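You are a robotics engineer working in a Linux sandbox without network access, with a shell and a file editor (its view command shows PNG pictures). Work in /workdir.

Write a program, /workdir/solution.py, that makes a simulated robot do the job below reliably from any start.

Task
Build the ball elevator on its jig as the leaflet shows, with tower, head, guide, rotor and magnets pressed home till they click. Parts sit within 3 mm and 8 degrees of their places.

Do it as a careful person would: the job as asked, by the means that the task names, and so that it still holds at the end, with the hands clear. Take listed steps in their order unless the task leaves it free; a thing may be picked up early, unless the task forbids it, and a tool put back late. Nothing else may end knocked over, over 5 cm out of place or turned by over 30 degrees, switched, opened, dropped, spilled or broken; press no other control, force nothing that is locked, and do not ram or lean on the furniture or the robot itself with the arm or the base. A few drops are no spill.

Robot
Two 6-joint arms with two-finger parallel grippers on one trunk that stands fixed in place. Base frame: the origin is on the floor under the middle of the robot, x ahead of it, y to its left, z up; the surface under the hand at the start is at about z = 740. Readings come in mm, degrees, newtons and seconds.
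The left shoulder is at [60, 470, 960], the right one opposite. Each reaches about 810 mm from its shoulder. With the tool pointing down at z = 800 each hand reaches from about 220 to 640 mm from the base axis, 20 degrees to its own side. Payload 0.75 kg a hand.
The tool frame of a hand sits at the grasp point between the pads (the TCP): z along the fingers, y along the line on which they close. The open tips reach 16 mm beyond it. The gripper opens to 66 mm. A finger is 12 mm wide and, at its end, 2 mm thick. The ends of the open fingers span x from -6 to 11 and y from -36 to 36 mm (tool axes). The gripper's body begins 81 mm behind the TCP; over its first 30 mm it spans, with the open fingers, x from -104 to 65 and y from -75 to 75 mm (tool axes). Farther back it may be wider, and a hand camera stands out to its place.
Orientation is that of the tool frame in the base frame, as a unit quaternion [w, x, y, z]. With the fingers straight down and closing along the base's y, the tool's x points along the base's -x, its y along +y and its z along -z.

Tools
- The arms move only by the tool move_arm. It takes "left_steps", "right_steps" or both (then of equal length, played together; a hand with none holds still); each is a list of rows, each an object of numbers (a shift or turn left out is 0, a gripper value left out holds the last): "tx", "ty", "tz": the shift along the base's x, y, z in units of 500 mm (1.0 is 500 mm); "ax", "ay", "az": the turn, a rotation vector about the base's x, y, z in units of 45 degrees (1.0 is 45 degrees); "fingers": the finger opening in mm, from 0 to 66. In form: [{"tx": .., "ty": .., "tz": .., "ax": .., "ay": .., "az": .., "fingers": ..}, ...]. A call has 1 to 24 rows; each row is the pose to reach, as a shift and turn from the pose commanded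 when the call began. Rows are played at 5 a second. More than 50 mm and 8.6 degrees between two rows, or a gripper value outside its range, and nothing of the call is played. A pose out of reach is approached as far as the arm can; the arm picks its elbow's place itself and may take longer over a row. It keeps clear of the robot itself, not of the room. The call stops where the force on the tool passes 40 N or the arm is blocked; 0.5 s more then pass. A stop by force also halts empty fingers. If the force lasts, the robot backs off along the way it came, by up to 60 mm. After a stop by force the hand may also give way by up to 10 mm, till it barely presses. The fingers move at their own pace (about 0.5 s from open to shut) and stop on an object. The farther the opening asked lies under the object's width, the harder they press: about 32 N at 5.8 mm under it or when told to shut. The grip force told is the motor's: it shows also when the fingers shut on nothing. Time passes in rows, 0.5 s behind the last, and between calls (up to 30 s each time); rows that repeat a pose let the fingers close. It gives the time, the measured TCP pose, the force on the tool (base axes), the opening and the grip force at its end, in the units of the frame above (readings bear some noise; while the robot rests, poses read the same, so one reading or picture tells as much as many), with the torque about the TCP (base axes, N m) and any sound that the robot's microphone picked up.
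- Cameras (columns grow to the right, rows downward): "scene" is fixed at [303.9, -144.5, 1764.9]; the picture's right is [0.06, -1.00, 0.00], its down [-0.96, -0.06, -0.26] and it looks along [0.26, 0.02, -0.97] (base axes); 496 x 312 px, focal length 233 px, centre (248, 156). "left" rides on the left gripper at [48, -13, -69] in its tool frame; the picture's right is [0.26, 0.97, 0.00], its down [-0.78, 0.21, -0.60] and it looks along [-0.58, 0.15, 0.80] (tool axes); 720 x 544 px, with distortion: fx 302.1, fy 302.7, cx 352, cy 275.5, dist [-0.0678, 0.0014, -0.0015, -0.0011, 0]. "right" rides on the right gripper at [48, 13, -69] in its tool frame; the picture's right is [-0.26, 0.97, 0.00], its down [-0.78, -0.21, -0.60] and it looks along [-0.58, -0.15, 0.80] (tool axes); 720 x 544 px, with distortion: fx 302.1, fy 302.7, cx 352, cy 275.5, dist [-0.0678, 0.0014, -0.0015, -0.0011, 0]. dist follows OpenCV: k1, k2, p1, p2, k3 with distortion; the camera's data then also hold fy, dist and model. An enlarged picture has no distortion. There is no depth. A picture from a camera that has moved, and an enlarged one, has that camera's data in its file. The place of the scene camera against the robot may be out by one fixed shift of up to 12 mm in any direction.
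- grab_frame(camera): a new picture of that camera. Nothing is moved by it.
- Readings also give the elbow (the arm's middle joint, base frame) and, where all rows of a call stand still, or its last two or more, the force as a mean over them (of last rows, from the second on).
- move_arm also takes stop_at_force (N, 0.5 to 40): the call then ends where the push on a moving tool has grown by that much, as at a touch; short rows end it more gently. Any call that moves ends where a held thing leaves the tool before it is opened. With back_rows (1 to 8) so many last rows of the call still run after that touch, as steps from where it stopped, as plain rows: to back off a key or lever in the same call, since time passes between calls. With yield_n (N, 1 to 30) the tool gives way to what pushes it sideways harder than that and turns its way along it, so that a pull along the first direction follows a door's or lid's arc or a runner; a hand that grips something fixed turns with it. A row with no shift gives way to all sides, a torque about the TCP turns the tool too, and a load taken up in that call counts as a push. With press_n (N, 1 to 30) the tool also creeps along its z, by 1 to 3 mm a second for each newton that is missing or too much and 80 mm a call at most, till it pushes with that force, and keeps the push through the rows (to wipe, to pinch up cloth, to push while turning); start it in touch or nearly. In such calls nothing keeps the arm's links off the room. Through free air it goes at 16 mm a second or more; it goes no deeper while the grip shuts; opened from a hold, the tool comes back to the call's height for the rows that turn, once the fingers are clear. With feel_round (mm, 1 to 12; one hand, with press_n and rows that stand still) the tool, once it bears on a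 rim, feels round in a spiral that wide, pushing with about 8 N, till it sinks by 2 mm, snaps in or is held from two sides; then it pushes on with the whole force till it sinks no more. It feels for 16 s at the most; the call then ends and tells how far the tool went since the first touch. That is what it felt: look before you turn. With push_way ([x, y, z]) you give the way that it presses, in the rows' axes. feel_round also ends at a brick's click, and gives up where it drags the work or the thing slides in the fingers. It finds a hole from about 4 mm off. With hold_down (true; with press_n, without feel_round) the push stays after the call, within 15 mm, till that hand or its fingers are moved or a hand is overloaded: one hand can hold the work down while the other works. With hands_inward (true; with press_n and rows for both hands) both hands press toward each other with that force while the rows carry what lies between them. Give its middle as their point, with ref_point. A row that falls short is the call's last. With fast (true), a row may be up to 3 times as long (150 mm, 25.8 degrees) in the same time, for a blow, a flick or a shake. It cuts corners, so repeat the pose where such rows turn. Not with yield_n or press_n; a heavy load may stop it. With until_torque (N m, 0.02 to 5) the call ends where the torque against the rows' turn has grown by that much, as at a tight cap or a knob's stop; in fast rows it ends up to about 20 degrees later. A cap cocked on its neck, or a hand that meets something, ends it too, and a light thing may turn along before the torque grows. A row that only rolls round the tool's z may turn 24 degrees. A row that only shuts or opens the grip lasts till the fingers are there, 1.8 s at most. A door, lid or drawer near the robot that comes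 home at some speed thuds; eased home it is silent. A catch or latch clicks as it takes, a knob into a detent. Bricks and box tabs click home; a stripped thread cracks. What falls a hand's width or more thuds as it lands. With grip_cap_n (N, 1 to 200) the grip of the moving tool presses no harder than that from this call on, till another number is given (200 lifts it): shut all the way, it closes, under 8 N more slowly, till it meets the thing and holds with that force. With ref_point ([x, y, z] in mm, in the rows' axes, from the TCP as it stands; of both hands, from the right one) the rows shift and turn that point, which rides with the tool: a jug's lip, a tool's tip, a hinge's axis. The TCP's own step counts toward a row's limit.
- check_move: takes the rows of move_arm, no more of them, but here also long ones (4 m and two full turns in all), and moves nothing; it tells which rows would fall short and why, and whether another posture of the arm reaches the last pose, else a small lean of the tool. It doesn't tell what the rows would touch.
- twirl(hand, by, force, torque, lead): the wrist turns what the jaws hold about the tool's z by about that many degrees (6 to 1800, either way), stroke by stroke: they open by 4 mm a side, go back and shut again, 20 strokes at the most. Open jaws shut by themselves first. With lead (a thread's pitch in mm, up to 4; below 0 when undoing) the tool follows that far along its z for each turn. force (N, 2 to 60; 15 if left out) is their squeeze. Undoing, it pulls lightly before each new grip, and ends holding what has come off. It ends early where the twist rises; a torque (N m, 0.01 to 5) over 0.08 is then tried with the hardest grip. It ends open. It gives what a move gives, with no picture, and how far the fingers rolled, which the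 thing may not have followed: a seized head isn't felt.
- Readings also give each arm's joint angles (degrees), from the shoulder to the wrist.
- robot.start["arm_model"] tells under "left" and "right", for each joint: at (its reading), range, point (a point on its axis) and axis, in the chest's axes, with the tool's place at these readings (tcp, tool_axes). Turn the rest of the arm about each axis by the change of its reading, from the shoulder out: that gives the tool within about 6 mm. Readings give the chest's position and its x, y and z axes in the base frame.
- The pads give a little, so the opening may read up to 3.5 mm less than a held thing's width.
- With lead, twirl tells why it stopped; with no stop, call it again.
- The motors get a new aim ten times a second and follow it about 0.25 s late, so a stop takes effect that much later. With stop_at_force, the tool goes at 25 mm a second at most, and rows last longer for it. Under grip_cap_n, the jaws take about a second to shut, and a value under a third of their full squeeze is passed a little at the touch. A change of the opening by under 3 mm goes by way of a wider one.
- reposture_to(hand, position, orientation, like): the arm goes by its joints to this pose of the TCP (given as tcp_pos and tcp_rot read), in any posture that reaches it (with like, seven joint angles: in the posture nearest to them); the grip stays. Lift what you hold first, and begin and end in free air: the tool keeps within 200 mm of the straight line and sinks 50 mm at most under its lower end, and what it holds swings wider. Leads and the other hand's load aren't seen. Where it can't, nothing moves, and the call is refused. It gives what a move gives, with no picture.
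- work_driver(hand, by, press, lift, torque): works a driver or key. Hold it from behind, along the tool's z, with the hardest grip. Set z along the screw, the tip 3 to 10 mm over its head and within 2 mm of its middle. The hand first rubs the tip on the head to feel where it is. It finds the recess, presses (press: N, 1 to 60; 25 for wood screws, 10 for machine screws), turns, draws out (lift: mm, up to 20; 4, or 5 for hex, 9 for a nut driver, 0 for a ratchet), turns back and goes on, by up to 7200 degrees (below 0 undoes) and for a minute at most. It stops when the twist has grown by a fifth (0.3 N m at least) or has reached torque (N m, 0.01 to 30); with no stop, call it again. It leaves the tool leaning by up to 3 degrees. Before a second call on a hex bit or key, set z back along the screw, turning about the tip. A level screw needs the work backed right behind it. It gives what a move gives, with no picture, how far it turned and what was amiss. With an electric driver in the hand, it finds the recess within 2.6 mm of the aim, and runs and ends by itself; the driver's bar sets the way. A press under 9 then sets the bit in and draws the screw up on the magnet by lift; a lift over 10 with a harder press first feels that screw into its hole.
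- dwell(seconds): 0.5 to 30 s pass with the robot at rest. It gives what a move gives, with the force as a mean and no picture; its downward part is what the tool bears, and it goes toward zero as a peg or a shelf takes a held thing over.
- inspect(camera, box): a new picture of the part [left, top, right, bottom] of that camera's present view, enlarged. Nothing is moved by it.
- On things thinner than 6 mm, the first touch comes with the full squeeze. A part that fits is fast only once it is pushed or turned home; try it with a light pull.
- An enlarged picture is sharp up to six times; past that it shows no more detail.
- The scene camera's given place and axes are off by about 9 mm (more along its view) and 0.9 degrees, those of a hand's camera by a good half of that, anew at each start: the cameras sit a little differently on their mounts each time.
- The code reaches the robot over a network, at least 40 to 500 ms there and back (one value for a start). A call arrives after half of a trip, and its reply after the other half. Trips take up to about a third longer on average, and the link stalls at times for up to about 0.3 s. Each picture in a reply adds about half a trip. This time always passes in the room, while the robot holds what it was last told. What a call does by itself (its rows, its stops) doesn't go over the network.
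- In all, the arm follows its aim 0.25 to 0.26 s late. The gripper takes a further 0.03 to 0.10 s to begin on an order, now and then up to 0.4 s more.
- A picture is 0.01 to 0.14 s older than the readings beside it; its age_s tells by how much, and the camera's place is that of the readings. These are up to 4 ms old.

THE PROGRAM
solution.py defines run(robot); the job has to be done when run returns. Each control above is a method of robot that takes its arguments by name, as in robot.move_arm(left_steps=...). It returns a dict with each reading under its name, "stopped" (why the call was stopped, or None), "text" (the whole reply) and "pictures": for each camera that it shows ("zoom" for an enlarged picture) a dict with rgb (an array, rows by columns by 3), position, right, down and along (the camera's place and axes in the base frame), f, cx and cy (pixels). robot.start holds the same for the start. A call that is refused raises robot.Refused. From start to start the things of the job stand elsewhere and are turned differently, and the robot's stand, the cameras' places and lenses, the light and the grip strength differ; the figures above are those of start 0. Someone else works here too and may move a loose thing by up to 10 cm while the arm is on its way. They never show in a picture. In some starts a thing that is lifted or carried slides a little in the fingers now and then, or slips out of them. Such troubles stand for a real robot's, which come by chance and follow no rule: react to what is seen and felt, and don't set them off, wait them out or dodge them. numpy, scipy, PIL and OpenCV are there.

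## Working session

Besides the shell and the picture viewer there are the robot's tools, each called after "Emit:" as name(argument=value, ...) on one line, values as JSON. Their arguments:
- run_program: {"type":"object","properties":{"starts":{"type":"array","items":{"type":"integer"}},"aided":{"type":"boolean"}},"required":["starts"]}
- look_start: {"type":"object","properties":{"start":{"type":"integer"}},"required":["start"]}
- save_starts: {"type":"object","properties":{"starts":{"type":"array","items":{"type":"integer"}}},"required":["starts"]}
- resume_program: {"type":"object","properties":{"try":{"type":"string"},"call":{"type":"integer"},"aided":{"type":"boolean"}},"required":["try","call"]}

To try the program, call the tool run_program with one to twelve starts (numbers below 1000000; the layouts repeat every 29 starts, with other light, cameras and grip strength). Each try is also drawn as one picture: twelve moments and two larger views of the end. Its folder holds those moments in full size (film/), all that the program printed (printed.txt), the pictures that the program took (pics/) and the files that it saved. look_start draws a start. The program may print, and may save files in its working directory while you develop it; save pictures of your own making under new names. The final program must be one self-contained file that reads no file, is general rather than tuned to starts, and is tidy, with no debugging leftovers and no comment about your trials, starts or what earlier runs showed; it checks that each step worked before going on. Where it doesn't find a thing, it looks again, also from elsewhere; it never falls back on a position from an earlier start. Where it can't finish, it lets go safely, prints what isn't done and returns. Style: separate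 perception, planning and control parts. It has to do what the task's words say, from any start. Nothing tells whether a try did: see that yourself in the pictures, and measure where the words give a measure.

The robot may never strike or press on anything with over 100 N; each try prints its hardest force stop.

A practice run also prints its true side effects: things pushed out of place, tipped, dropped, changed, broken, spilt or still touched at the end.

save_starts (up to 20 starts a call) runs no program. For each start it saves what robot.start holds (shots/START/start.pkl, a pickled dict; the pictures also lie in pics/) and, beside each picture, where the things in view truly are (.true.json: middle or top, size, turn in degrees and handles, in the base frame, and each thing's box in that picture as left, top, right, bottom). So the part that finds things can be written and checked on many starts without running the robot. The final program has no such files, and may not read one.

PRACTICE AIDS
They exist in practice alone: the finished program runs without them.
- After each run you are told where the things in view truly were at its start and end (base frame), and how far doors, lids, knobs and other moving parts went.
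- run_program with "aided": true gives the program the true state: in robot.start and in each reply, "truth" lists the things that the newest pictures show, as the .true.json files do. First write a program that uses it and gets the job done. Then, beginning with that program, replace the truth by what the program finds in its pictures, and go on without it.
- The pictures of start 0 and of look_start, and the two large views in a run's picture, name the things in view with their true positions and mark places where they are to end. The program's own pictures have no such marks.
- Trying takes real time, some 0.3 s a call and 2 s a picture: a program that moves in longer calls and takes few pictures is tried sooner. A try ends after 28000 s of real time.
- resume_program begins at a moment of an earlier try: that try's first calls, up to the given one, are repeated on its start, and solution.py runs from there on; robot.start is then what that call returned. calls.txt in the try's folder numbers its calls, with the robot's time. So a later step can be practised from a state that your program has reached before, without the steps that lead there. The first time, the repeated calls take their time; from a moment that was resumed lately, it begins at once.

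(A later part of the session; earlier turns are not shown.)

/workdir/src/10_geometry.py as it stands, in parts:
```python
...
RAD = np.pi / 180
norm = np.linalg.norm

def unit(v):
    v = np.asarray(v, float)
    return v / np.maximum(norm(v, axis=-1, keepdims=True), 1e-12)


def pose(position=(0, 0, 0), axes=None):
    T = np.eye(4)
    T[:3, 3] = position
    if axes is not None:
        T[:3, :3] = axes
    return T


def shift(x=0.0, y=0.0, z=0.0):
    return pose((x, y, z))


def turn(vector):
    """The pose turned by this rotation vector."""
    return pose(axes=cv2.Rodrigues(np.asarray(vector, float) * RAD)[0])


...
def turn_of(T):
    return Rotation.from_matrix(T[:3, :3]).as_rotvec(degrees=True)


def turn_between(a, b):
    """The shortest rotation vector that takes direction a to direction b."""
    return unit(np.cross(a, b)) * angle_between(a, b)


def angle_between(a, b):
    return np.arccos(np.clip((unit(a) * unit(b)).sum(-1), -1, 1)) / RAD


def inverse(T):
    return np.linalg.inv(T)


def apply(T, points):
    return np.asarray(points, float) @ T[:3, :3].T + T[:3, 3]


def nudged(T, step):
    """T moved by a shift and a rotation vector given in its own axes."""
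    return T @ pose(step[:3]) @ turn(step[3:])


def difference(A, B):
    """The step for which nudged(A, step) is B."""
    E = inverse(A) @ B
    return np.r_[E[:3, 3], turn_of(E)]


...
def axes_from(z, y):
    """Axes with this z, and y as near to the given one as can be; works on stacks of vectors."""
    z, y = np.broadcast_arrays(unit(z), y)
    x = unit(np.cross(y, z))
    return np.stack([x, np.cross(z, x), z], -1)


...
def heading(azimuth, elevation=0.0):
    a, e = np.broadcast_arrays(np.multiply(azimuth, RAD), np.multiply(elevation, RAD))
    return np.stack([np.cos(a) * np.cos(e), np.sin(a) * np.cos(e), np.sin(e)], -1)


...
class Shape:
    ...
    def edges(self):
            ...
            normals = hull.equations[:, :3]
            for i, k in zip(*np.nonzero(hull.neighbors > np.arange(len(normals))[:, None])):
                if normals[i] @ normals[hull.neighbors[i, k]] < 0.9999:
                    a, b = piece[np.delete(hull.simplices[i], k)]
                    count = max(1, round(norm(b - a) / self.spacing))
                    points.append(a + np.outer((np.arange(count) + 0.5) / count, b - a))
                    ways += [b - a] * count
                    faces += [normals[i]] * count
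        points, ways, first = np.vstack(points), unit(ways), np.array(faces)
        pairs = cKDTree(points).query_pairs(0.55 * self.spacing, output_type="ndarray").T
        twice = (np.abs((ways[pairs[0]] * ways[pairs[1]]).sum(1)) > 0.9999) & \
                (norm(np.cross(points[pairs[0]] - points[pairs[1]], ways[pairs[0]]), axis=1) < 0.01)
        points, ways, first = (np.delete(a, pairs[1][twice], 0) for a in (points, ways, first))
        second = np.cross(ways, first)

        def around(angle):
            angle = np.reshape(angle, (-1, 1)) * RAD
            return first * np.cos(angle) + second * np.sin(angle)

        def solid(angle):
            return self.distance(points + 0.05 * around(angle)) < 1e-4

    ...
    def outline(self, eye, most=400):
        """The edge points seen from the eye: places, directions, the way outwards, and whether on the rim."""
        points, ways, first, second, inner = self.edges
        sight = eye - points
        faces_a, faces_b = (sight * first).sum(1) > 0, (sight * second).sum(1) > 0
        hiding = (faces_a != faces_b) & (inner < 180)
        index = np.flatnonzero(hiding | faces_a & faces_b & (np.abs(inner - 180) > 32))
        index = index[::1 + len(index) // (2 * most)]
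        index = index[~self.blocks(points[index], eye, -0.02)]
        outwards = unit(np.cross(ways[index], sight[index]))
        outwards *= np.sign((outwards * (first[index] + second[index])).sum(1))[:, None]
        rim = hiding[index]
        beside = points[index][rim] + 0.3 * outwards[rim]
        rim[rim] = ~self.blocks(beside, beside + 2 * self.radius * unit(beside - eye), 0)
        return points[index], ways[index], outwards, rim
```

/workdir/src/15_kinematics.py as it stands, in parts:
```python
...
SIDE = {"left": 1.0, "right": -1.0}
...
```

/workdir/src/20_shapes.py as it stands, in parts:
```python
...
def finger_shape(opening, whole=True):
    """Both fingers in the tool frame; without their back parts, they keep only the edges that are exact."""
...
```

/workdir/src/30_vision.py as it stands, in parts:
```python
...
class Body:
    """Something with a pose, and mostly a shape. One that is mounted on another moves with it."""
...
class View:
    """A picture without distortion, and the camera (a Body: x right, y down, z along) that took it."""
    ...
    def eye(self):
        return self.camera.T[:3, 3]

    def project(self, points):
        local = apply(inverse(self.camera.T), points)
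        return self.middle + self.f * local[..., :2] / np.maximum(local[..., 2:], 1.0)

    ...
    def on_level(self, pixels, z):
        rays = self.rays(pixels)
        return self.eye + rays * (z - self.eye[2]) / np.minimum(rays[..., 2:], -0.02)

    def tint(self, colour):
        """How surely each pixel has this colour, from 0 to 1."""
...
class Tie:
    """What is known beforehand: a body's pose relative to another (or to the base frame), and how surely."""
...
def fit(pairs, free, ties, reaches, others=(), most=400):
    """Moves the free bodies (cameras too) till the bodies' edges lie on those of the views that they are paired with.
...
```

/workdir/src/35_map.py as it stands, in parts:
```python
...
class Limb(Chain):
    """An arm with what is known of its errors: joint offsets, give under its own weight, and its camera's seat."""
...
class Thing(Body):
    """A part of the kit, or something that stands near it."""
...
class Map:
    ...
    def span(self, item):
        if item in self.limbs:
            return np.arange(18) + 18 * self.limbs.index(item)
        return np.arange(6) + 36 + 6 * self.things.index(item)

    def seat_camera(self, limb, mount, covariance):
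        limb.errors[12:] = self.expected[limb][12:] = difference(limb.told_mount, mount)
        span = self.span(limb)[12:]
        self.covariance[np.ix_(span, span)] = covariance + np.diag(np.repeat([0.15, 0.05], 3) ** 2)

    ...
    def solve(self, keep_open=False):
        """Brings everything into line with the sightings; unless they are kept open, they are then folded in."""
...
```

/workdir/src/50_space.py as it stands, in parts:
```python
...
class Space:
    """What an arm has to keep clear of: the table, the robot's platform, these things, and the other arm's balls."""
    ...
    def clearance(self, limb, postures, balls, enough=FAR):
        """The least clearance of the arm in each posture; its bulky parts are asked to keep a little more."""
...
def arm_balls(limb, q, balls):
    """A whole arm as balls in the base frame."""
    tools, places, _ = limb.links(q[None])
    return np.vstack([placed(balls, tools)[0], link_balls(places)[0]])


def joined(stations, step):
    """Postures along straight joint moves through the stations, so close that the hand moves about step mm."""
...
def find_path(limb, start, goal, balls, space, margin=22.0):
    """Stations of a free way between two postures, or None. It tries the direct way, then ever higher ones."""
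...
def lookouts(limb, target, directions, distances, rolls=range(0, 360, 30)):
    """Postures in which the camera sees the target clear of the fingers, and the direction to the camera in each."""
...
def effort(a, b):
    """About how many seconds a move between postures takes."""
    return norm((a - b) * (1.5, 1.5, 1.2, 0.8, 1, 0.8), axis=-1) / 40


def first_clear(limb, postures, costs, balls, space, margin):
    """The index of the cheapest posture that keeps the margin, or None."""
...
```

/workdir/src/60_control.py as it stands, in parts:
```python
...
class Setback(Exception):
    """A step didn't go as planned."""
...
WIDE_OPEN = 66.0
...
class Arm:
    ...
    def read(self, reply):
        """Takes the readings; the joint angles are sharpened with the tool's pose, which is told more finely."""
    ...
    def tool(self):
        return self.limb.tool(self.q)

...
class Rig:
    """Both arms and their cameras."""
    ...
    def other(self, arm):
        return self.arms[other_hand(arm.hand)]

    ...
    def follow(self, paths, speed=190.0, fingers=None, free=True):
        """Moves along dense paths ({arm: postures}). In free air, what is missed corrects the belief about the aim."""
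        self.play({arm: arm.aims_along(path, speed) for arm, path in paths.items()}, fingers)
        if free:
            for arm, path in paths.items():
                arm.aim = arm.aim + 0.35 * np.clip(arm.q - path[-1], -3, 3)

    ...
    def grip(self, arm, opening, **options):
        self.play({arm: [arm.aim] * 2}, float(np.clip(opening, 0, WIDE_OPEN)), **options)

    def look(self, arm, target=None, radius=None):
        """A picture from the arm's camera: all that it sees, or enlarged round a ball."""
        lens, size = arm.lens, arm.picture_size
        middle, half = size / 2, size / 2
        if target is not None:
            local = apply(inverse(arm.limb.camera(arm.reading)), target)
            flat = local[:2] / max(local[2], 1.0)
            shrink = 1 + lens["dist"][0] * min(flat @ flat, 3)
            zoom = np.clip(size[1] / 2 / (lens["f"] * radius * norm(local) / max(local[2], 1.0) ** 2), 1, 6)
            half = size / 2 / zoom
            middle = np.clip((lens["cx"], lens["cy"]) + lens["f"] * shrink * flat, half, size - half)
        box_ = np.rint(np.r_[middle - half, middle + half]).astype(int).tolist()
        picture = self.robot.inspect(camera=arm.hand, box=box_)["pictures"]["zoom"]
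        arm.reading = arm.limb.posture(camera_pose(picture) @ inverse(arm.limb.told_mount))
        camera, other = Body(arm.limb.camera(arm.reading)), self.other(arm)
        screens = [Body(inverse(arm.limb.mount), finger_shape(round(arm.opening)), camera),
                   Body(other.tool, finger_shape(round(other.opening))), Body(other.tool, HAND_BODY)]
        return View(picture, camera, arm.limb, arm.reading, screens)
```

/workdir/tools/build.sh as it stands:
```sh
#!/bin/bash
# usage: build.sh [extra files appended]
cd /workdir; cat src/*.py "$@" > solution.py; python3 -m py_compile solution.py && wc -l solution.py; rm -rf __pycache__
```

View /workdir/tmp/a.png

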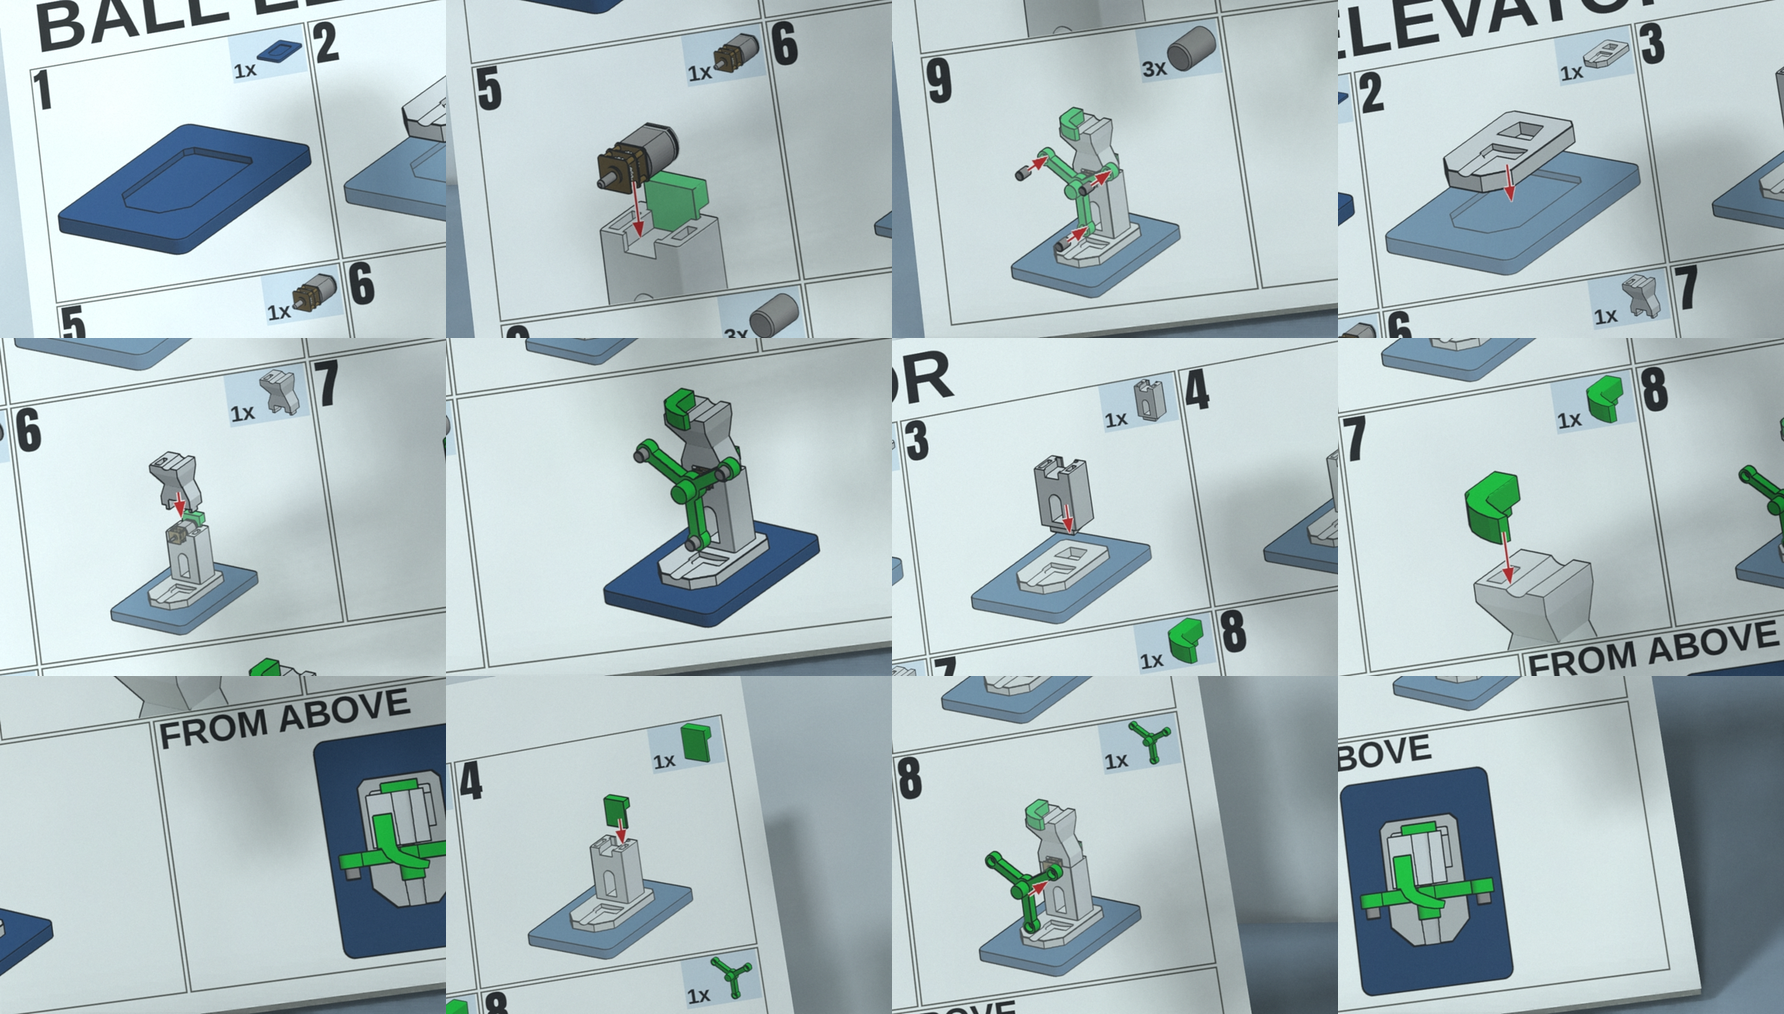

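```bash
cd /workdir && cat > src/40_finding.py <<'EOF'

# ======================================================================================================
# Perception: finding the things in pictures
# ======================================================================================================

def fit_mount(limb, shots):
    """The camera's pose in the tool frame and its covariance, from views of the fingers at known openings."""
    camera = Body(limb.told_mount)
    ties = [Tie(camera, Limb.SPREAD[12:])]
    pairs = [(view.through(camera), Body(np.eye(4), finger_shape(round(opening, 1), False))) for view, opening in shots]
    trials = []
    for step in itertools.product((-3, 3), (-3, 3), (-9, 0, 9)):
        camera.local = limb.told_mount @ pose(step)
        traces, _ = fit(pairs, [camera], ties, (6, 4, 2.5, 1.2), most=60)
        trials.append((sum(trace.support(True) for trace in traces), camera.local))
    camera.local = max(trials, key=first)[1]
    traces, covariance = fit(pairs, [camera], ties, (1.2, 0.8, 0.6))
    return camera.local, covariance, np.mean([trace.support(True) for trace in traces])


@lru_cache(maxsize=None)
def rests(kind):
    """The poses in which a part can lie on a level surface, with its centre over the origin."""
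    shape = SHAPES[kind]
    if kind in ("jig", "leaflet", "dark tray", "white tray"):
        return [np.eye(4)]
    grid = np.stack(np.meshgrid(*np.linspace(shape.low, shape.high, 22).T), -1).reshape(-1, 3)
    middle = grid[shape.distance(grid) < 0].mean(0)
    hull, found = ConvexHull(shape.corners), []
    for corners, plane in sorted(zip(shape.corners[hull.simplices], hull.equations), key=lambda face: face[1][2]):
        shares = np.linalg.solve((corners - middle).T, plane[:3])
        if shares.min() > -0.03 * shares.sum() and all(angle_between(plane[:3], down) > 9 for down in found):
            found.append(plane[:3])
    if kind == "magnet":
        found = [-Z, X]
    turned = [turn(turn_between(down + 1e-9 * X, -Z)) @ pose(-shape.centre) for down in found]
    return [shift(z=-apply(T, shape.corners)[:, 2].min()) @ T for T in turned]


def blobs(mask, least):
    """The pixels of each connected patch of at least so many pixels, the largest first."""
    count, labels, stats, _ = cv2.connectedComponentsWithStats(np.uint8(mask))
    order = sorted(range(1, count), key=lambda k: -stats[k, 4])
    return [np.argwhere(labels == k)[:, ::-1] for k in order if stats[k, 4] >= least]


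def find_jig(view):
    """The jig's pose and traces in a view whose own pose may be well off, or None."""
    for pixels in blobs(cv2.morphologyEx(np.uint8(view.tint("blue") > 0.4), cv2.MORPH_CLOSE, np.ones((5, 5))), 1500)[:3]:
        rim = cv2.convexHull(np.int32(pixels))[:, 0]
        centre, sides, angle = cv2.minAreaRect(np.float32(view.on_level(rim, TABLE + 12)[:, :2]))
        size = np.sqrt(sides[0] * sides[1] / (153 * 113))
        if not 0.7 < size < 1.4:
            continue
        centre = view.eye + (np.r_[centre, TABLE + 12] - view.eye) / size
        trials = []
        for half_turn in (0, 180):
            jig = Thing("jig", pose(centre - 12 * Z) @ turn(Z * (angle + 90 * (sides[0] < sides[1]) + half_turn)))
            traces, _ = fit([(view, jig)], [jig], [Tie(jig, (30, 8))], (14, 10, 6, 4, 2.5, 1.5, 1), most=150)
            trials.append((traces[0].support(), jig.T, traces))
        support, T, traces = max(trials, key=first)
        if support > 0.6 and len(traces[0]) > 0.6 * traces[0].whole:
            return T, traces
    return None

EOF
python3 - <<'EOF'
import re
p='/workdir/src/10_geometry.py';s=open(p).read()
s=s.replace('''def unit(v):''','''def first(items):
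    return items[0]


def unit(v):''',1)
s=s.replace("points, ways, first = np.vstack(points), unit(ways), np.array(faces)","points, ways, one = np.vstack(points), unit(ways), np.array(faces)")
s=s.replace("points, ways, first = (np.delete(a, pairs[1][twice], 0) for a in (points, ways, first))\n        second = np.cross(ways, first)","points, ways, one = (np.delete(a, pairs[1][twice], 0) for a in (points, ways, one))\n        two = np.cross(ways, one)")
s=s.replace("return first * np.cos(angle) + second * np.sin(angle)","return one * np.cos(angle) + two * np.sin(angle)")
s=s.replace("points, ways, first, second, inner = self.edges","points, ways, one, two, inner = self.edges").replace("(sight * first).sum(1) > 0, (sight * second)","(sight * one).sum(1) > 0, (sight * two)").replace("(first[index] + second[index])","(one[index] + two[index])")
open(p,'w').write(s)
p='/workdir/src/30_vision.py';s=open(p).read()
s=s.replace('''    def project(self, points):''','''    def through(self, camera):
        """The same picture, taken to come from another camera."""
        return View(dict(rgb=self.rgb, f=self.f, cx=self.middle[0] + 0.5, cy=self.middle[1] + 0.5), camera)

    def project(self, points):''',1)
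open(p,'w').write(s)
EOF
cat > src/70_bench.py <<'EOF'

# ======================================================================================================
# Getting about the bench and looking round it
# ======================================================================================================

PARKED = np.array([8, -18, 102, 0, 88, 0.0])
MIDDLE = np.array([460, -60, TABLE])


def cone(direction, spread, rings=2):
    """A direction, and others round it up to so many degrees off."""
    axes = axes_from(direction, (0.61, 0.79, 0.02))
    return np.vstack([direction] + [heading(np.arange(6 * k) * 60 / k, 90 - spread * k / rings) @ axes.T
                                    for k in range(1, rings + 1)])


class Bench:
    """The robot together with what it knows of the things before it."""

    def __init__(self, robot):
        self.rig = Rig(robot)
        self.arms = list(self.rig.arms.values())
        self.map = Map(arm.limb for arm in self.arms)
        self.things, self.jig, self.margin = [], None, 70.0

    def space(self, arm, without=(), other=True):
        """What this arm has to keep clear of."""
        held = [each.held for each in self.arms]
        neighbour = self.rig.other(arm)
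        balls = arm_balls(neighbour.limb, neighbour.q, neighbour.balls()) if other else None
        return Space([thing for thing in self.things if thing not in without and thing not in held], balls)

    def go(self, arm, goal, fingers=None):
        """Takes an arm to a posture by a free way; the other one is parked if it is in the way."""
        stations = find_path(arm.limb, arm.q, goal, arm.balls(), self.space(arm), self.margin)
        neighbour = self.rig.other(arm)
        crowded = Space([], arm_balls(neighbour.limb, neighbour.q, neighbour.balls())).clearance(arm.limb, goal, arm.balls()) \
            < Space([]).clearance(arm.limb, goal, arm.balls(), 8)
        if (stations is None or crowded) and effort(neighbour.q, PARKED) > 0.2:
            self.go(neighbour, PARKED)
            stations = find_path(arm.limb, arm.q, goal, arm.balls(), self.space(arm), self.margin)
        if stations is None:
            raise Setback("no free way for the %s arm" % arm.hand)
        self.rig.follow({arm: joined(stations, 10)}, fingers=fingers)

    def view(self, arm, target, radius, direction, distance, spread=20, roll=None):
        """A picture round the target, taken from about this direction and distance."""
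        postures, directions = lookouts(arm.limb, target, cone(unit(direction), spread), distance * np.array([0.85, 1, 1.15]))
        away = norm(apply_each(arm.limb.tool(postures), arm.limb.mount[:3, 3]) - target, axis=1)
        costs = effort(postures, arm.q) + angle_between(directions, direction) / 12 + 4 * np.abs(away / distance - 1)
        if roll is not None:
            costs += np.abs(postures[:, 5] - roll) / 15
        index = first_clear(arm.limb, postures, costs, arm.balls(), self.space(arm, other=False), self.margin)
        if index is None:
            raise Setback("no place to look from")
        self.go(arm, postures[index])
        return self.rig.look(arm, target, radius)

    def towards(self, arm, target, elevation, aside=0.0):
        """A direction from the target that leans towards the arm's shoulder."""
        back = arm.limb.shoulder - target
        return heading(np.arctan2(back[1], back[0]) / RAD + aside, elevation)

    def calibrate(self):
        """Finds each camera's seat from its own fingers, then the joints' offsets from views of the jig."""
        for arm in self.arms:
            shots = []
            for opening, aside in ((16, -15), (WIDE_OPEN, 15)):
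                self.rig.grip(arm, opening)
                shots.append((self.view(arm, MIDDLE, None, self.towards(arm, MIDDLE, 60, aside), 380), arm.opening))
            mount, covariance, support = fit_mount(arm.limb, shots)
            self.map.seat_camera(arm.limb, mount, covariance)
            log("mount", arm.hand, arm.limb.errors[12:], support)
            for view, _ in shots:
                self.sight_jig(view)
            for elevation, aside, distance, roll in ((65, 0, 300, 0), (80, 0, 250, 110), (45, 0, 260, -30),
                                                     (55, 75, 230, -110), (55, -75, 230, 60), (30, 10, 240, 0)):
                try:
                    direction = self.towards(arm, self.jig.centre, elevation, aside)
                    self.sight_jig(self.view(arm, self.jig.centre, 125, direction, distance, roll=roll))
                except Setback as setback:
                    log("skipped", setback)
                self.margin = 45.0
            self.margin = 70.0
            self.go(arm, PARKED)
        self.map.solve()
        self.margin = 22.0

    def sight_jig(self, view):
        view.camera.local = view.limb.camera(view.reading)
        view.screens[0].local = inverse(view.limb.mount)
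        found = find_jig(view)
        keep("jig", view)
        if found is None:
            log("no jig")
            return
        T, traces = found
        if self.jig is None:
            self.jig = Thing("jig", pose(np.r_[T[:2, 3], TABLE], axes_from(Z, T[:3, 1])))
            self.things.append(self.jig)
            self.map.add(self.jig)
        log("jig", difference(self.jig.T, T), traces[0].support())
        self.map.note(view, self.jig, T, traces)
        self.map.solve(keep_open=True)

EOF
python3 - <<'EOF'
p='/workdir/src/10_geometry.py';s=open(p).read()
s=s.replace('''def nudged(T, step):''','''def apply_each(stack, point):
    return stack[..., :3, :3] @ point + stack[..., :3, 3]


def nudged(T, step):''',1)
open(p,'w').write(s)
p='/workdir/src/60_control.py';s=open(p).read()
s=s.replace("        if target is not None:\n            local","        if radius is not None:\n            local")
open(p,'w').write(s)
EOF
cat > tools/debug.py <<'EOF'

import pickle as _pickle, time as _time, traceback as _tb
np.set_printoptions(precision=2, suppress=True, linewidth=220)
_LOG, _KEPT, _T0 = [], [], _time.process_time()
_STATE = {'t': 0, 'calls': 0}
def log(*a):
    _LOG.append("%4d %5.0f %4.0f " % (_STATE['calls'], _STATE['t'], _time.process_time() - _T0) + " ".join("%.2f" % x if isinstance(x, (float, np.floating)) else str(x) for x in a))
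def keep(tag, view, *bodies, **extra):
    sc = [(b.T, 'hand' if b.shape is HAND_BODY else float(b.shape.pieces[0][0, 1] + 0.4) * 2) for b in view.screens]
    _KEPT.append(dict(tag=tag, call=_STATE['calls'], jpg=cv2.imencode('.jpg', view.rgb, [1, 97, cv2.IMWRITE_JPEG_SAMPLING_FACTOR, cv2.IMWRITE_JPEG_SAMPLING_FACTOR_444])[1], f=view.f, middle=view.middle, camera=view.camera.T, hand=view.limb and view.limb.hand,
                      reading=view.reading, screens=sc, bodies=[(b.kind, b.T) for b in bodies], **extra))
def dump(**extra):
    open('log.txt', 'w').write("\n".join(_LOG) + "\n")
    _pickle.dump(dict(kept=_KEPT, **extra), open('kept.pkl', 'wb'))
class Spy:
    def __init__(self, robot):
        self._r, self.start, self.Refused, self.truth = robot, robot.start, robot.Refused, []
    def __getattr__(self, name):
        def call(**k):
            _STATE['calls'] += 1
            r = getattr(self._r, name)(**k)
            _STATE['t'] = r.get('t', _STATE['t'])
            if r.get('truth'): self.truth = r['truth']
            if name == 'move_arm':
                lines = [l for l in r['text'].split('\n') if not l.startswith(('left_', 'right_', 't:', 'chest', 'truth'))]
                if r['stopped'] or 'ound' in r['text']: log('   >>', ' | '.join(lines)[:330])
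            return r
        return call
EOF
cat > exp/c1.py <<'EOF'
def run(robot):
    robot = Spy(robot); b = Bench(robot); seen = {}
    try:
        b.calibrate()
        for arm in b.arms: log(arm.limb.errors[:12], np.sqrt(np.diag(b.map.covariance))[b.map.span(arm.limb)][:12])
        def note():
            for t in robot.truth: seen[t['name'], tuple(t['centre'])] = t
        for arm in b.arms:
            s = SIDE[arm.hand]
            t = np.array([760, 0, 840.]); keep('leaflet', b.view(arm, t, None, b.towards(arm, t, 35, 25 * s), 520)); note()
            t = np.array([440, 170 if s > 0 else -310, TABLE]); keep('over', b.view(arm, t, 230, b.towards(arm, t, 80), 400)); note()
            for x, y in ((330, 100), (330, 300), (330, 500), (590, 500), (600, 300), (600, 100)):
                t = np.array([x, y * s - 30, TABLE]); keep('survey', b.view(arm, t, 165, b.towards(arm, t, 75), 300), target=t); note()
            b.go(arm, PARKED)
        log('jig', b.jig.T[:3, 3], turn_of(b.jig.T), [(t['centre'], t['yaw']) for t in seen.values() if 'jig' in t['name']])
    except Exception: log(_tb.format_exc())
    finally: dump(truth=list(seen.values()), jig=b.jig and b.jig.T)
EOF
tools/build.sh tools/debug.py exp/c1.py
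```

```text
1457 solution.py
```

Emit:
run_program(starts=[0], aided=true)

```text
start 0: the program ran to its end; ended at 144 s after 76 calls; force stops 0; side effects: none; picture: runs/015_start0/film.png
truly, at the start (base frame, mm): elevator jig middle [367.0, -129.0, 747.0], turned -178.0 degrees; elevator foot middle [606.0, -90.0, 747.0], turned 22.0 degrees; motor cover middle [577.0, -295.0, 745.0], turned 143.0 degrees; gear motor middle [487.0, -337.0, 752.0], turned -30.0 degrees; elevator tower middle [284.0, -400.0, 776.0], turned 149.0 degrees; chute head middle [281.0, -320.0, 772.0], turned -33.0 degrees; curved ball guide middle [601.0, -178.0, 753.0], turned -7.0 degrees; three-armed rotor middle [413.0, 140.0, 755.0], turned 66.0 degrees; rod magnet middle [582.0, 15.0, 747.0], turned 10.0 degrees; rod magnet middle [660.0, 130.0, 747.0], turned 33.0 degrees; elevator parts tray middle [435.0, -340.0, 749.0], turned -90.0 degrees; rotor parts tray middle [433.0, 97.0, 746.0], turned -81.0 degrees
truly, at the end (base frame, mm): elevator jig middle [367.0, -129.0, 747.0], turned -178.0 degrees; elevator foot middle [606.0, -90.0, 747.0], turned 22.0 degrees; motor cover middle [577.0, -295.0, 745.0], turned 143.0 degrees; gear motor middle [487.0, -337.0, 752.0], turned -30.0 degrees; elevator tower middle [284.0, -400.0, 776.0], turned 149.0 degrees; chute head middle [281.0, -320.0, 772.0], turned -33.0 degrees; curved ball guide middle [601.0, -178.0, 753.0], turned -7.0 degrees; three-armed rotor middle [413.0, 140.0, 755.0], turned 66.0 degrees; rod magnet middle [582.0, 15.0, 747.0], turned 10.0 degrees; rod magnet middle [660.0, 130.0, 747.0], turned 33.0 degrees; elevator parts tray middle [435.0, -340.0, 749.0], turned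 -90.0 degrees
```

```bash
cd /workdir && cat runs/015_start0/log.txt
```

```text
   6     7    0 mount left [ 1.92 -3.44 -0.76  0.59 -0.5   0.21] 0.95
   6     7    1 jig [-0.    0.   -6.73 -0.44  2.   -0.01] 0.97
   6     7    1 jig [-3.13 -3.15 -3.83 -1.06 -0.09  0.38] 0.98
   8    10    1 jig [-0.71  0.7  -0.52  0.2  -0.12  0.1 ] 0.98
  10    16    1 jig [-2.81 -2.45 -1.86  0.39  1.03  0.55] 0.97
  13    24    1 jig [-0.47  1.03  0.78 -0.42 -0.02  0.29] 0.99
  15    28    1 jig [-1.52 -1.7   1.27  0.3   0.34  0.33] 0.98
  18    38    1 jig [-0.47  0.12  0.07  0.14  0.08  0.12] 0.82
  20    43    2 jig [ 0.06  0.53  0.69 -0.06 -0.26 -0.14] 0.99
  27    55    2 mount right [ 0.57  0.82 -6.42 -0.2   0.5   0.09] 0.98
  27    55    2 jig [-2.07  4.65 -2.62  1.08  0.54 -0.69] 0.99
  27    55    2 jig [ 1.8  -1.12 -0.76  0.29  0.8   0.07] 0.99
  29    58    2 jig [ 0.5  -0.88 -1.12  0.37  0.21 -0.16] 0.78
  31    63    2 jig [ 0.38  1.98 -0.85 -0.31  0.66 -0.19] 0.96
  33    69    3 jig [-0.89 -2.1   0.05  0.31 -0.04  0.08] 0.99
  35    73    3 jig [-0.13 -0.88  0.89  0.75  0.52 -0.1 ] 0.98
  37    78    3 jig [ 0.37  1.5  -1.83  0.2  -0.16 -0.32] 0.99
  39    83    3 jig [-0.36 -0.33 -0.71  0.49  0.15 -0.25] 0.99
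  40    87    3 [-0.33 -0.31  0.23  0.87 -0.33  4.37  0.   -0.    0.02  0.03  0.24 -0.  ] [0.11 0.43 0.44 0.09 0.13 0.23 0.   0.03 0.07 0.16 0.17 0.  ]
  40    87    3 [-0.73 -0.88  0.45  1.61 -0.09 -1.2   0.    0.02  0.01  0.2   0.12  0.  ] [0.14 0.35 0.35 0.08 0.12 0.21 0.   0.03 0.06 0.16 0.15 0.  ]
  76   144    4 jig [ 368.64 -129.78  740.08] [   0.1    -0.14 -177.71] [([367.0, -129.0, 747.0], -178.0)]
```

Emit:
run_program(starts=[1,2,3,4,5,6,7,8,9], aided=true)

```text
start 1: the program ran to its end; ended at 157 s after 80 calls; force stops 0; side effects: none; picture: runs/016_start1/film.png
truly, at the start (base frame, mm): elevator jig middle [557.0, -22.0, 747.0], turned -21.0 degrees; elevator foot middle [383.0, -233.0, 751.0], turned -80.0 degrees; motor cover middle [644.0, -338.0, 745.0], turned 8.0 degrees; gear motor middle [487.0, -287.0, 752.0], turned -30.0 degrees; elevator tower middle [578.0, -218.0, 776.0], turned 40.0 degrees; chute head middle [403.0, -138.0, 772.0], turned 79.0 degrees; three-armed rotor middle [300.0, 6.0, 751.0], turned -16.0 degrees; rod magnet middle [377.0, 173.0, 751.0], turned -41.0 degrees; rod magnet middle [363.0, 278.0, 751.0], turned -54.0 degrees; rod magnet middle [451.0, 139.0, 751.0], turned 143.0 degrees; elevator parts tray middle [435.0, -290.0, 749.0], turned -90.0 degrees; rotor parts tray middle [435.0, 180.0, 746.0], turned -90.0 degrees
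truly, at the end (base frame, mm): elevator jig middle [557.0, -22.0, 747.0], turned -21.0 degrees; elevator foot middle [383.0, -233.0, 751.0], turned -80.0 degrees; motor cover middle [644.0, -338.0, 745.0], turned 8.0 degrees; gear motor middle [487.0, -287.0, 752.0], turned -30.0 degrees; elevator tower middle [578.0, -218.0, 776.0], turned 40.0 degrees; chute head middle [403.0, -138.0, 772.0], turned 79.0 degrees; three-armed rotor middle [300.0, 6.0, 751.0], turned -16.0 degrees; rod magnet middle [377.0, 173.0, 751.0], turned -41.0 degrees; rod magnet middle [363.0, 278.0, 751.0], turned -54.0 degrees; rod magnet middle [451.0, 139.0, 751.0], turned 143.0 degrees; elevator parts tray middle [435.0, -290.0, 749.0], turned -90.0 degrees; rotor parts tray middle [435.0, 180.0, 746.0], turned -90.0 degrees

start 2: the program ran to its end; ended at 157 s after 76 calls; force stops 0; side effects: none; picture: runs/016_start2/film.png
truly, at the start (base frame, mm): elevator jig middle [424.0, -82.0, 747.0], turned 15.0 degrees; elevator foot middle [377.0, -298.0, 751.0], turned -86.0 degrees; motor cover middle [300.0, -192.0, 745.0], turned 56.0 degrees; gear motor middle [487.0, -337.0, 752.0], turned -30.0 degrees; elevator tower middle [581.0, -303.0, 776.0], turned 82.0 degrees; chute head middle [281.0, -359.0, 772.0], turned 6.0 degrees; curved ball guide middle [594.0, -108.0, 753.0], turned -41.0 degrees; three-armed rotor middle [523.0, 390.0, 751.0], turned -109.0 degrees; rod magnet middle [298.0, -34.0, 747.0], turned 41.0 degrees; rod magnet middle [555.0, 1.0, 747.0], turned 95.0 degrees; rod magnet middle [593.0, 36.0, 747.0], turned -62.0 degrees; rotor parts tray middle [412.0, 118.0, 746.0], turned -89.0 degrees; elevator parts tray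 middle [435.0, -340.0, 749.0], turned -90.0 degrees
truly, at the end (base frame, mm): elevator jig middle [424.0, -82.0, 747.0], turned 15.0 degrees; elevator foot middle [377.0, -298.0, 751.0], turned -86.0 degrees; motor cover middle [300.0, -192.0, 745.0], turned 56.0 degrees; gear motor middle [487.0, -337.0, 752.0], turned -30.0 degrees; elevator tower middle [581.0, -303.0, 776.0], turned 82.0 degrees; chute head middle [281.0, -359.0, 772.0], turned 6.0 degrees; curved ball guide middle [594.0, -108.0, 753.0], turned -41.0 degrees; three-armed rotor middle [523.0, 390.0, 751.0], turned -109.0 degrees; rod magnet middle [298.0, -34.0, 747.0], turned 41.0 degrees; rod magnet middle [555.0, 1.0, 747.0], turned 95.0 degrees; rod magnet middle [593.0, 36.0, 747.0], turned -62.0 degrees; elevator parts tray middle [435.0, -340.0, 749.0], turned -90.0 degrees

start 3: the program ran to its end; ended at 170 s after 79 calls; force stops 0; side effects: none; picture: runs/016_start3/film.png
truly, at the start (base frame, mm): elevator jig middle [523.0, 2.0, 747.0], turned -133.0 degrees; elevator foot middle [308.0, -53.0, 747.0], turned 71.0 degrees; motor cover middle [671.0, -326.0, 745.0], turned -99.0 degrees; gear motor middle [487.0, -237.0, 752.0], turned -30.0 degrees; elevator tower middle [389.0, -174.0, 780.0], turned 143.0 degrees; chute head middle [612.0, -185.0, 772.0], turned -109.0 degrees; curved ball guide middle [436.0, 196.0, 753.0], turned 7.0 degrees; three-armed rotor middle [327.0, 87.0, 751.0], turned 165.0 degrees; rod magnet middle [439.0, 254.0, 751.0], turned 170.0 degrees; rod magnet middle [363.0, 209.0, 751.0], turned -11.0 degrees; rotor parts tray middle [426.0, 258.0, 746.0], turned -90.0 degrees; elevator parts tray middle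 [435.0, -240.0, 749.0], turned -90.0 degrees
truly, at the end (base frame, mm): elevator jig middle [523.0, 2.0, 747.0], turned -133.0 degrees; elevator foot middle [308.0, -53.0, 747.0], turned 71.0 degrees; motor cover middle [671.0, -326.0, 745.0], turned -99.0 degrees; gear motor middle [487.0, -237.0, 752.0], turned -30.0 degrees; elevator tower middle [389.0, -174.0, 780.0], turned 143.0 degrees; chute head middle [612.0, -185.0, 772.0], turned -109.0 degrees; curved ball guide middle [436.0, 196.0, 753.0], turned 7.0 degrees; three-armed rotor middle [327.0, 87.0, 751.0], turned 165.0 degrees; rod magnet middle [439.0, 254.0, 751.0], turned 170.0 degrees; rod magnet middle [363.0, 209.0, 751.0], turned -11.0 degrees; rotor parts tray middle [426.0, 258.0, 746.0], turned -90.0 degrees; elevator parts tray middle [435.0, -240.0, 749.0], turned -90.0 degrees

start 4: the program ran to its end; ended at 159 s after 78 calls; force stops 0; side effects: none; picture: runs/016_start4/film.png
truly, at the start (base frame, mm): elevator jig middle [329.0, -53.0, 747.0], turned 108.0 degrees; elevator foot middle [584.0, -60.0, 747.0], turned -107.0 degrees; motor cover middle [393.0, -463.0, 745.0], turned 67.0 degrees; gear motor middle [474.0, -272.0, 752.0], turned -29.0 degrees; elevator tower middle [493.0, -113.0, 776.0], turned 130.0 degrees; chute head middle [572.0, -168.0, 772.0], turned 28.0 degrees; curved ball guide middle [613.0, 312.0, 753.0], turned 114.0 degrees; three-armed rotor middle [392.0, 245.0, 755.0], turned -157.0 degrees; rod magnet middle [589.0, 136.0, 747.0], turned 30.0 degrees; rod magnet middle [436.0, 53.0, 747.0], turned 139.0 degrees; rod magnet middle [566.0, 70.0, 747.0], turned 21.0 degrees; rotor parts tray middle [390.0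, 190.0, 746.0], turned -95.0 degrees; elevator parts tray middle [423.0, -277.0, 749.0], turned -88.0 degrees
truly, at the end (base frame, mm): elevator jig middle [329.0, -53.0, 747.0], turned 108.0 degrees; elevator foot middle [584.0, -60.0, 747.0], turned -107.0 degrees; motor cover middle [393.0, -463.0, 745.0], turned 67.0 degrees; gear motor middle [474.0, -272.0, 752.0], turned -29.0 degrees; elevator tower middle [493.0, -113.0, 776.0], turned 130.0 degrees; chute head middle [572.0, -168.0, 772.0], turned 28.0 degrees; curved ball guide middle [613.0, 312.0, 753.0], turned 114.0 degrees; three-armed rotor middle [392.0, 245.0, 755.0], turned -157.0 degrees; rod magnet middle [589.0, 136.0, 747.0], turned 30.0 degrees; rod magnet middle [436.0, 53.0, 747.0], turned 139.0 degrees; rod magnet middle [566.0, 70.0, 747.0], turned 21.0 degrees; elevator parts tray middle [423.0, -277.0, 749.0], turned -88.0 degrees; rotor parts tray middle [390.0, 190.0, 746.0], turned -95.0 degrees

start 5: the program ran to its end; ended at 155 s after 78 calls; force stops 0; side effects: none; picture: runs/016_start5/film.png
truly, at the start (base frame, mm): elevator jig middle [460.0, 10.0, 747.0], turned -81.0 degrees; elevator foot middle [308.0, 31.0, 747.0], turned 117.0 degrees; motor cover middle [351.0, -56.0, 745.0], turned 175.0 degrees; gear motor middle [437.0, -237.0, 752.0], turned -30.0 degrees; elevator tower middle [232.0, -324.0, 776.0], turned -78.0 degrees; chute head middle [524.0, -263.0, 772.0], turned 40.0 degrees; curved ball guide middle [368.0, 367.0, 755.0], turned 26.0 degrees; three-armed rotor middle [328.0, 192.0, 755.0], turned -104.0 degrees; rod magnet middle [520.0, 500.0, 747.0], turned 29.0 degrees; rod magnet middle [591.0, 193.0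, 747.0], turned 94.0 degrees; rod magnet middle [554.0, 422.0, 747.0], turned 113.0 degrees; rotor parts tray middle [351.0, 239.0, 746.0], turned -97.0 degrees; elevator parts tray middle [385.0, -240.0, 749.0], turned -90.0 degrees; ball elevator leaflet middle [754.0, -60.0, 873.0], turned -94.0 degrees
truly, at the end (base frame, mm): elevator jig middle [460.0, 10.0, 747.0], turned -81.0 degrees; elevator foot middle [308.0, 31.0, 747.0], turned 117.0 degrees; motor cover middle [351.0, -56.0, 745.0], turned 175.0 degrees; gear motor middle [437.0, -237.0, 752.0], turned -30.0 degrees; elevator tower middle [232.0, -324.0, 776.0], turned -78.0 degrees; chute head middle [524.0, -263.0, 772.0], turned 40.0 degrees; curved ball guide middle [368.0, 367.0, 755.0], turned 26.0 degrees; three-armed rotor middle [328.0, 192.0, 755.0], turned -104.0 degrees; rod magnet middle [591.0, 193.0, 747.0], turned 94.0 degrees; rod magnet middle [554.0, 422.0, 747.0], turned 113.0 degrees; rotor parts tray middle [351.0, 239.0, 746.0], turned -97.0 degrees; elevator parts tray middle [385.0, -240.0, 749.0], turned -90.0 degrees

start 6: the program ran to its end; ended at 166 s after 79 calls; force stops 0; side effects: none; picture: runs/016_start6/film.png
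truly, at the start (base frame, mm): elevator jig middle [544.0, 32.0, 747.0], turned 2.0 degrees; elevator foot middle [461.0, -397.0, 747.0], turned 31.0 degrees; motor cover middle [445.0, -234.0, 749.0], turned 145.0 degrees; gear motor middle [478.0, -211.0, 752.0], turned -30.0 degrees; elevator tower middle [576.0, -102.0, 776.0], turned -111.0 degrees; chute head middle [351.0, -49.0, 772.0], turned 125.0 degrees; curved ball guide middle [308.0, 33.0, 753.0], turned -167.0 degrees; three-armed rotor middle [597.0, 365.0, 751.0], turned -92.0 degrees; rod magnet middle [417.0, 186.0, 751.0], turned -102.0 degrees; rod magnet middle [469.0, 234.0, 751.0], turned -107.0 degrees; rod magnet middle [535.0, 292.0, 751.0], turned -159.0 degrees; rotor parts tray middle [431.0, 251.0, 746.0], turned -93.0 degrees; elevator parts tray middle [427.0, -214.0, 749.0], turned -89.0 degrees
truly, at the end (base frame, mm): elevator jig middle [544.0, 32.0, 747.0], turned 2.0 degrees; elevator foot middle [461.0, -397.0, 747.0], turned 31.0 degrees; motor cover middle [445.0, -234.0, 749.0], turned 145.0 degrees; gear motor middle [478.0, -211.0, 752.0], turned -30.0 degrees; elevator tower middle [576.0, -102.0, 776.0], turned -111.0 degrees; chute head middle [351.0, -49.0, 772.0], turned 125.0 degrees; curved ball guide middle [308.0, 33.0, 753.0], turned -167.0 degrees; three-armed rotor middle [597.0, 365.0, 751.0], turned -92.0 degrees; rod magnet middle [417.0, 186.0, 751.0], turned -102.0 degrees; rod magnet middle [469.0, 234.0, 751.0], turned -107.0 degrees; rod magnet middle [535.0, 292.0, 751.0], turned -159.0 degrees; rotor parts tray middle [431.0, 251.0, 746.0], turned -93.0 degrees; elevator parts tray middle [427.0, -214.0, 749.0], turned -89.0 degrees

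start 7: the program ran to its end; ended at 146 s after 78 calls; force stops 0; side effects: none; picture: runs/016_start7/film.png
truly, at the start (base frame, mm): elevator jig middle [602.0, -115.0, 747.0], turned -12.0 degrees; elevator foot middle [314.0, -89.0, 747.0], turned 24.0 degrees; motor cover middle [342.0, -321.0, 749.0], turned 61.0 degrees; gear motor middle [487.0, -337.0, 752.0], turned -30.0 degrees; elevator tower middle [423.0, -496.0, 776.0], turned -121.0 degrees; chute head middle [406.0, -263.0, 776.0], turned -131.0 degrees; curved ball guide middle [640.0, 173.0, 753.0], turned -148.0 degrees; three-armed rotor middle [408.0, 151.0, 755.0], turned 30.0 degrees; rod magnet middle [581.0, 56.0, 747.0], turned 71.0 degrees; rod magnet middle [566.0, 381.0, 747.0], turned -40.0 degrees; rod magnet middle [284.0, 65.0, 747.0], turned 168.0 degrees; rotor parts tray middle [435.0, 130.0, 746.0], turned -90.0 degrees; elevator parts tray middle [435.0, -340.0, 749.0], turned -90.0 degrees
truly, at the end (base frame, mm): elevator jig middle [602.0, -115.0, 747.0], turned -12.0 degrees; elevator foot middle [314.0, -89.0, 747.0], turned 24.0 degrees; motor cover middle [342.0, -321.0, 749.0], turned 61.0 degrees; gear motor middle [487.0, -337.0, 752.0], turned -30.0 degrees; elevator tower middle [423.0, -496.0, 776.0], turned -121.0 degrees; chute head middle [406.0, -263.0, 776.0], turned -131.0 degrees; curved ball guide middle [640.0, 173.0, 753.0], turned -148.0 degrees; three-armed rotor middle [408.0, 151.0, 755.0], turned 30.0 degrees; rod magnet middle [581.0, 56.0, 747.0], turned 71.0 degrees; rod magnet middle [566.0, 381.0, 747.0], turned -40.0 degrees; rod magnet middle [284.0, 65.0, 747.0], turned 168.0 degrees; elevator parts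 tray middle [435.0, -340.0, 749.0], turned -90.0 degrees

start 8: the program ran to its end; ended at 187 s after 79 calls; force stops 0; side effects: none; picture: runs/016_start8/film.png
truly, at the start (base frame, mm): elevator jig middle [568.0, -97.0, 747.0], turned -6.0 degrees; elevator foot middle [584.0, -261.0, 747.0], turned 83.0 degrees; motor cover middle [524.0, -416.0, 743.0], turned -173.0 degrees; gear motor middle [487.0, -287.0, 752.0], turned -30.0 degrees; elevator tower middle [289.0, -141.0, 776.0], turned -122.0 degrees; chute head middle [384.0, -264.0, 776.0], turned 179.0 degrees; curved ball guide middle [364.0, -143.0, 753.0], turned 179.0 degrees; three-armed rotor middle [334.0, -19.0, 751.0], turned 161.0 degrees; rod magnet middle [424.0, 123.0, 751.0], turned -16.0 degrees; rod magnet middle [574.0, 27.0, 747.0], turned -120.0 degrees; rod magnet middle [353.0, 290.0, 751.0], turned -116.0 degrees; elevator parts tray middle [435.0, -290.0, 749.0], turned -90.0 degrees; rotor parts tray middle [389.0, 197.0, 746.0], turned -76.0 degrees
truly, at the end (base frame, mm): elevator jig middle [568.0, -97.0, 747.0], turned -6.0 degrees; elevator foot middle [584.0, -261.0, 747.0], turned 83.0 degrees; motor cover middle [524.0, -416.0, 743.0], turned -173.0 degrees; gear motor middle [487.0, -287.0, 752.0], turned -30.0 degrees; elevator tower middle [289.0, -141.0, 776.0], turned -122.0 degrees; chute head middle [384.0, -264.0, 776.0], turned 179.0 degrees; curved ball guide middle [364.0, -143.0, 753.0], turned 179.0 degrees; three-armed rotor middle [334.0, -19.0, 751.0], turned 161.0 degrees; rod magnet middle [424.0, 123.0, 751.0], turned -16.0 degrees; rod magnet middle [574.0, 27.0, 747.0], turned -120.0 degrees; rod magnet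 middle [353.0, 290.0, 751.0], turned -116.0 degrees; elevator parts tray middle [435.0, -290.0, 749.0], turned -90.0 degrees; rotor parts tray middle [389.0, 197.0, 746.0], turned -76.0 degrees

start 9: the program ran to its end; ended at 152 s after 78 calls; force stops 0; side effects: none; picture: runs/016_start9/film.png
truly, at the start (base frame, mm): elevator jig middle [527.0, 19.0, 747.0], turned -164.0 degrees; elevator foot middle [589.0, -385.0, 747.0], turned 77.0 degrees; motor cover middle [546.0, -93.0, 745.0], turned -103.0 degrees; gear motor middle [487.0, -237.0, 752.0], turned -31.0 degrees; elevator tower middle [438.0, -379.0, 776.0], turned 63.0 degrees; chute head middle [364.0, -275.0, 776.0], turned 22.0 degrees; curved ball guide middle [677.0, 301.0, 753.0], turned 75.0 degrees; three-armed rotor middle [458.0, 263.0, 755.0], turned 83.0 degrees; rod magnet middle [550.0, 150.0, 747.0], turned 116.0 degrees; rod magnet middle [411.0, 102.0, 745.0], turned 5.0 degrees; rod magnet middle [366.0, -8.0, 747.0], turned 116.0 degrees; rotor parts tray middle [435.0, 230.0, 746.0], turned -90.0 degrees; elevator parts tray middle [435.0, -240.0, 749.0], turned -90.0 degrees
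truly, at the end (base frame, mm): elevator jig middle [527.0, 19.0, 747.0], turned -164.0 degrees; elevator foot middle [589.0, -385.0, 747.0], turned 77.0 degrees; motor cover middle [546.0, -93.0, 745.0], turned -103.0 degrees; gear motor middle [487.0, -237.0, 752.0], turned -31.0 degrees; elevator tower middle [438.0, -379.0, 776.0], turned 63.0 degrees; chute head middle [364.0, -275.0, 776.0], turned 22.0 degrees; curved ball guide middle [677.0, 301.0, 753.0], turned 75.0 degrees; three-armed rotor middle [458.0, 263.0, 755.0], turned 83.0 degrees; rod magnet middle [550.0, 150.0, 747.0], turned 116.0 degrees; rod magnet middle [411.0, 102.0, 745.0], turned 5.0 degrees; rod magnet middle [366.0, -8.0, 747.0], turned 116.0 degrees; elevator parts tray middle [435.0, -240.0, 749.0], turned -90.0 degrees; rotor parts tray middle [435.0, 230.0, 746.0], turned -90.0 degrees
```

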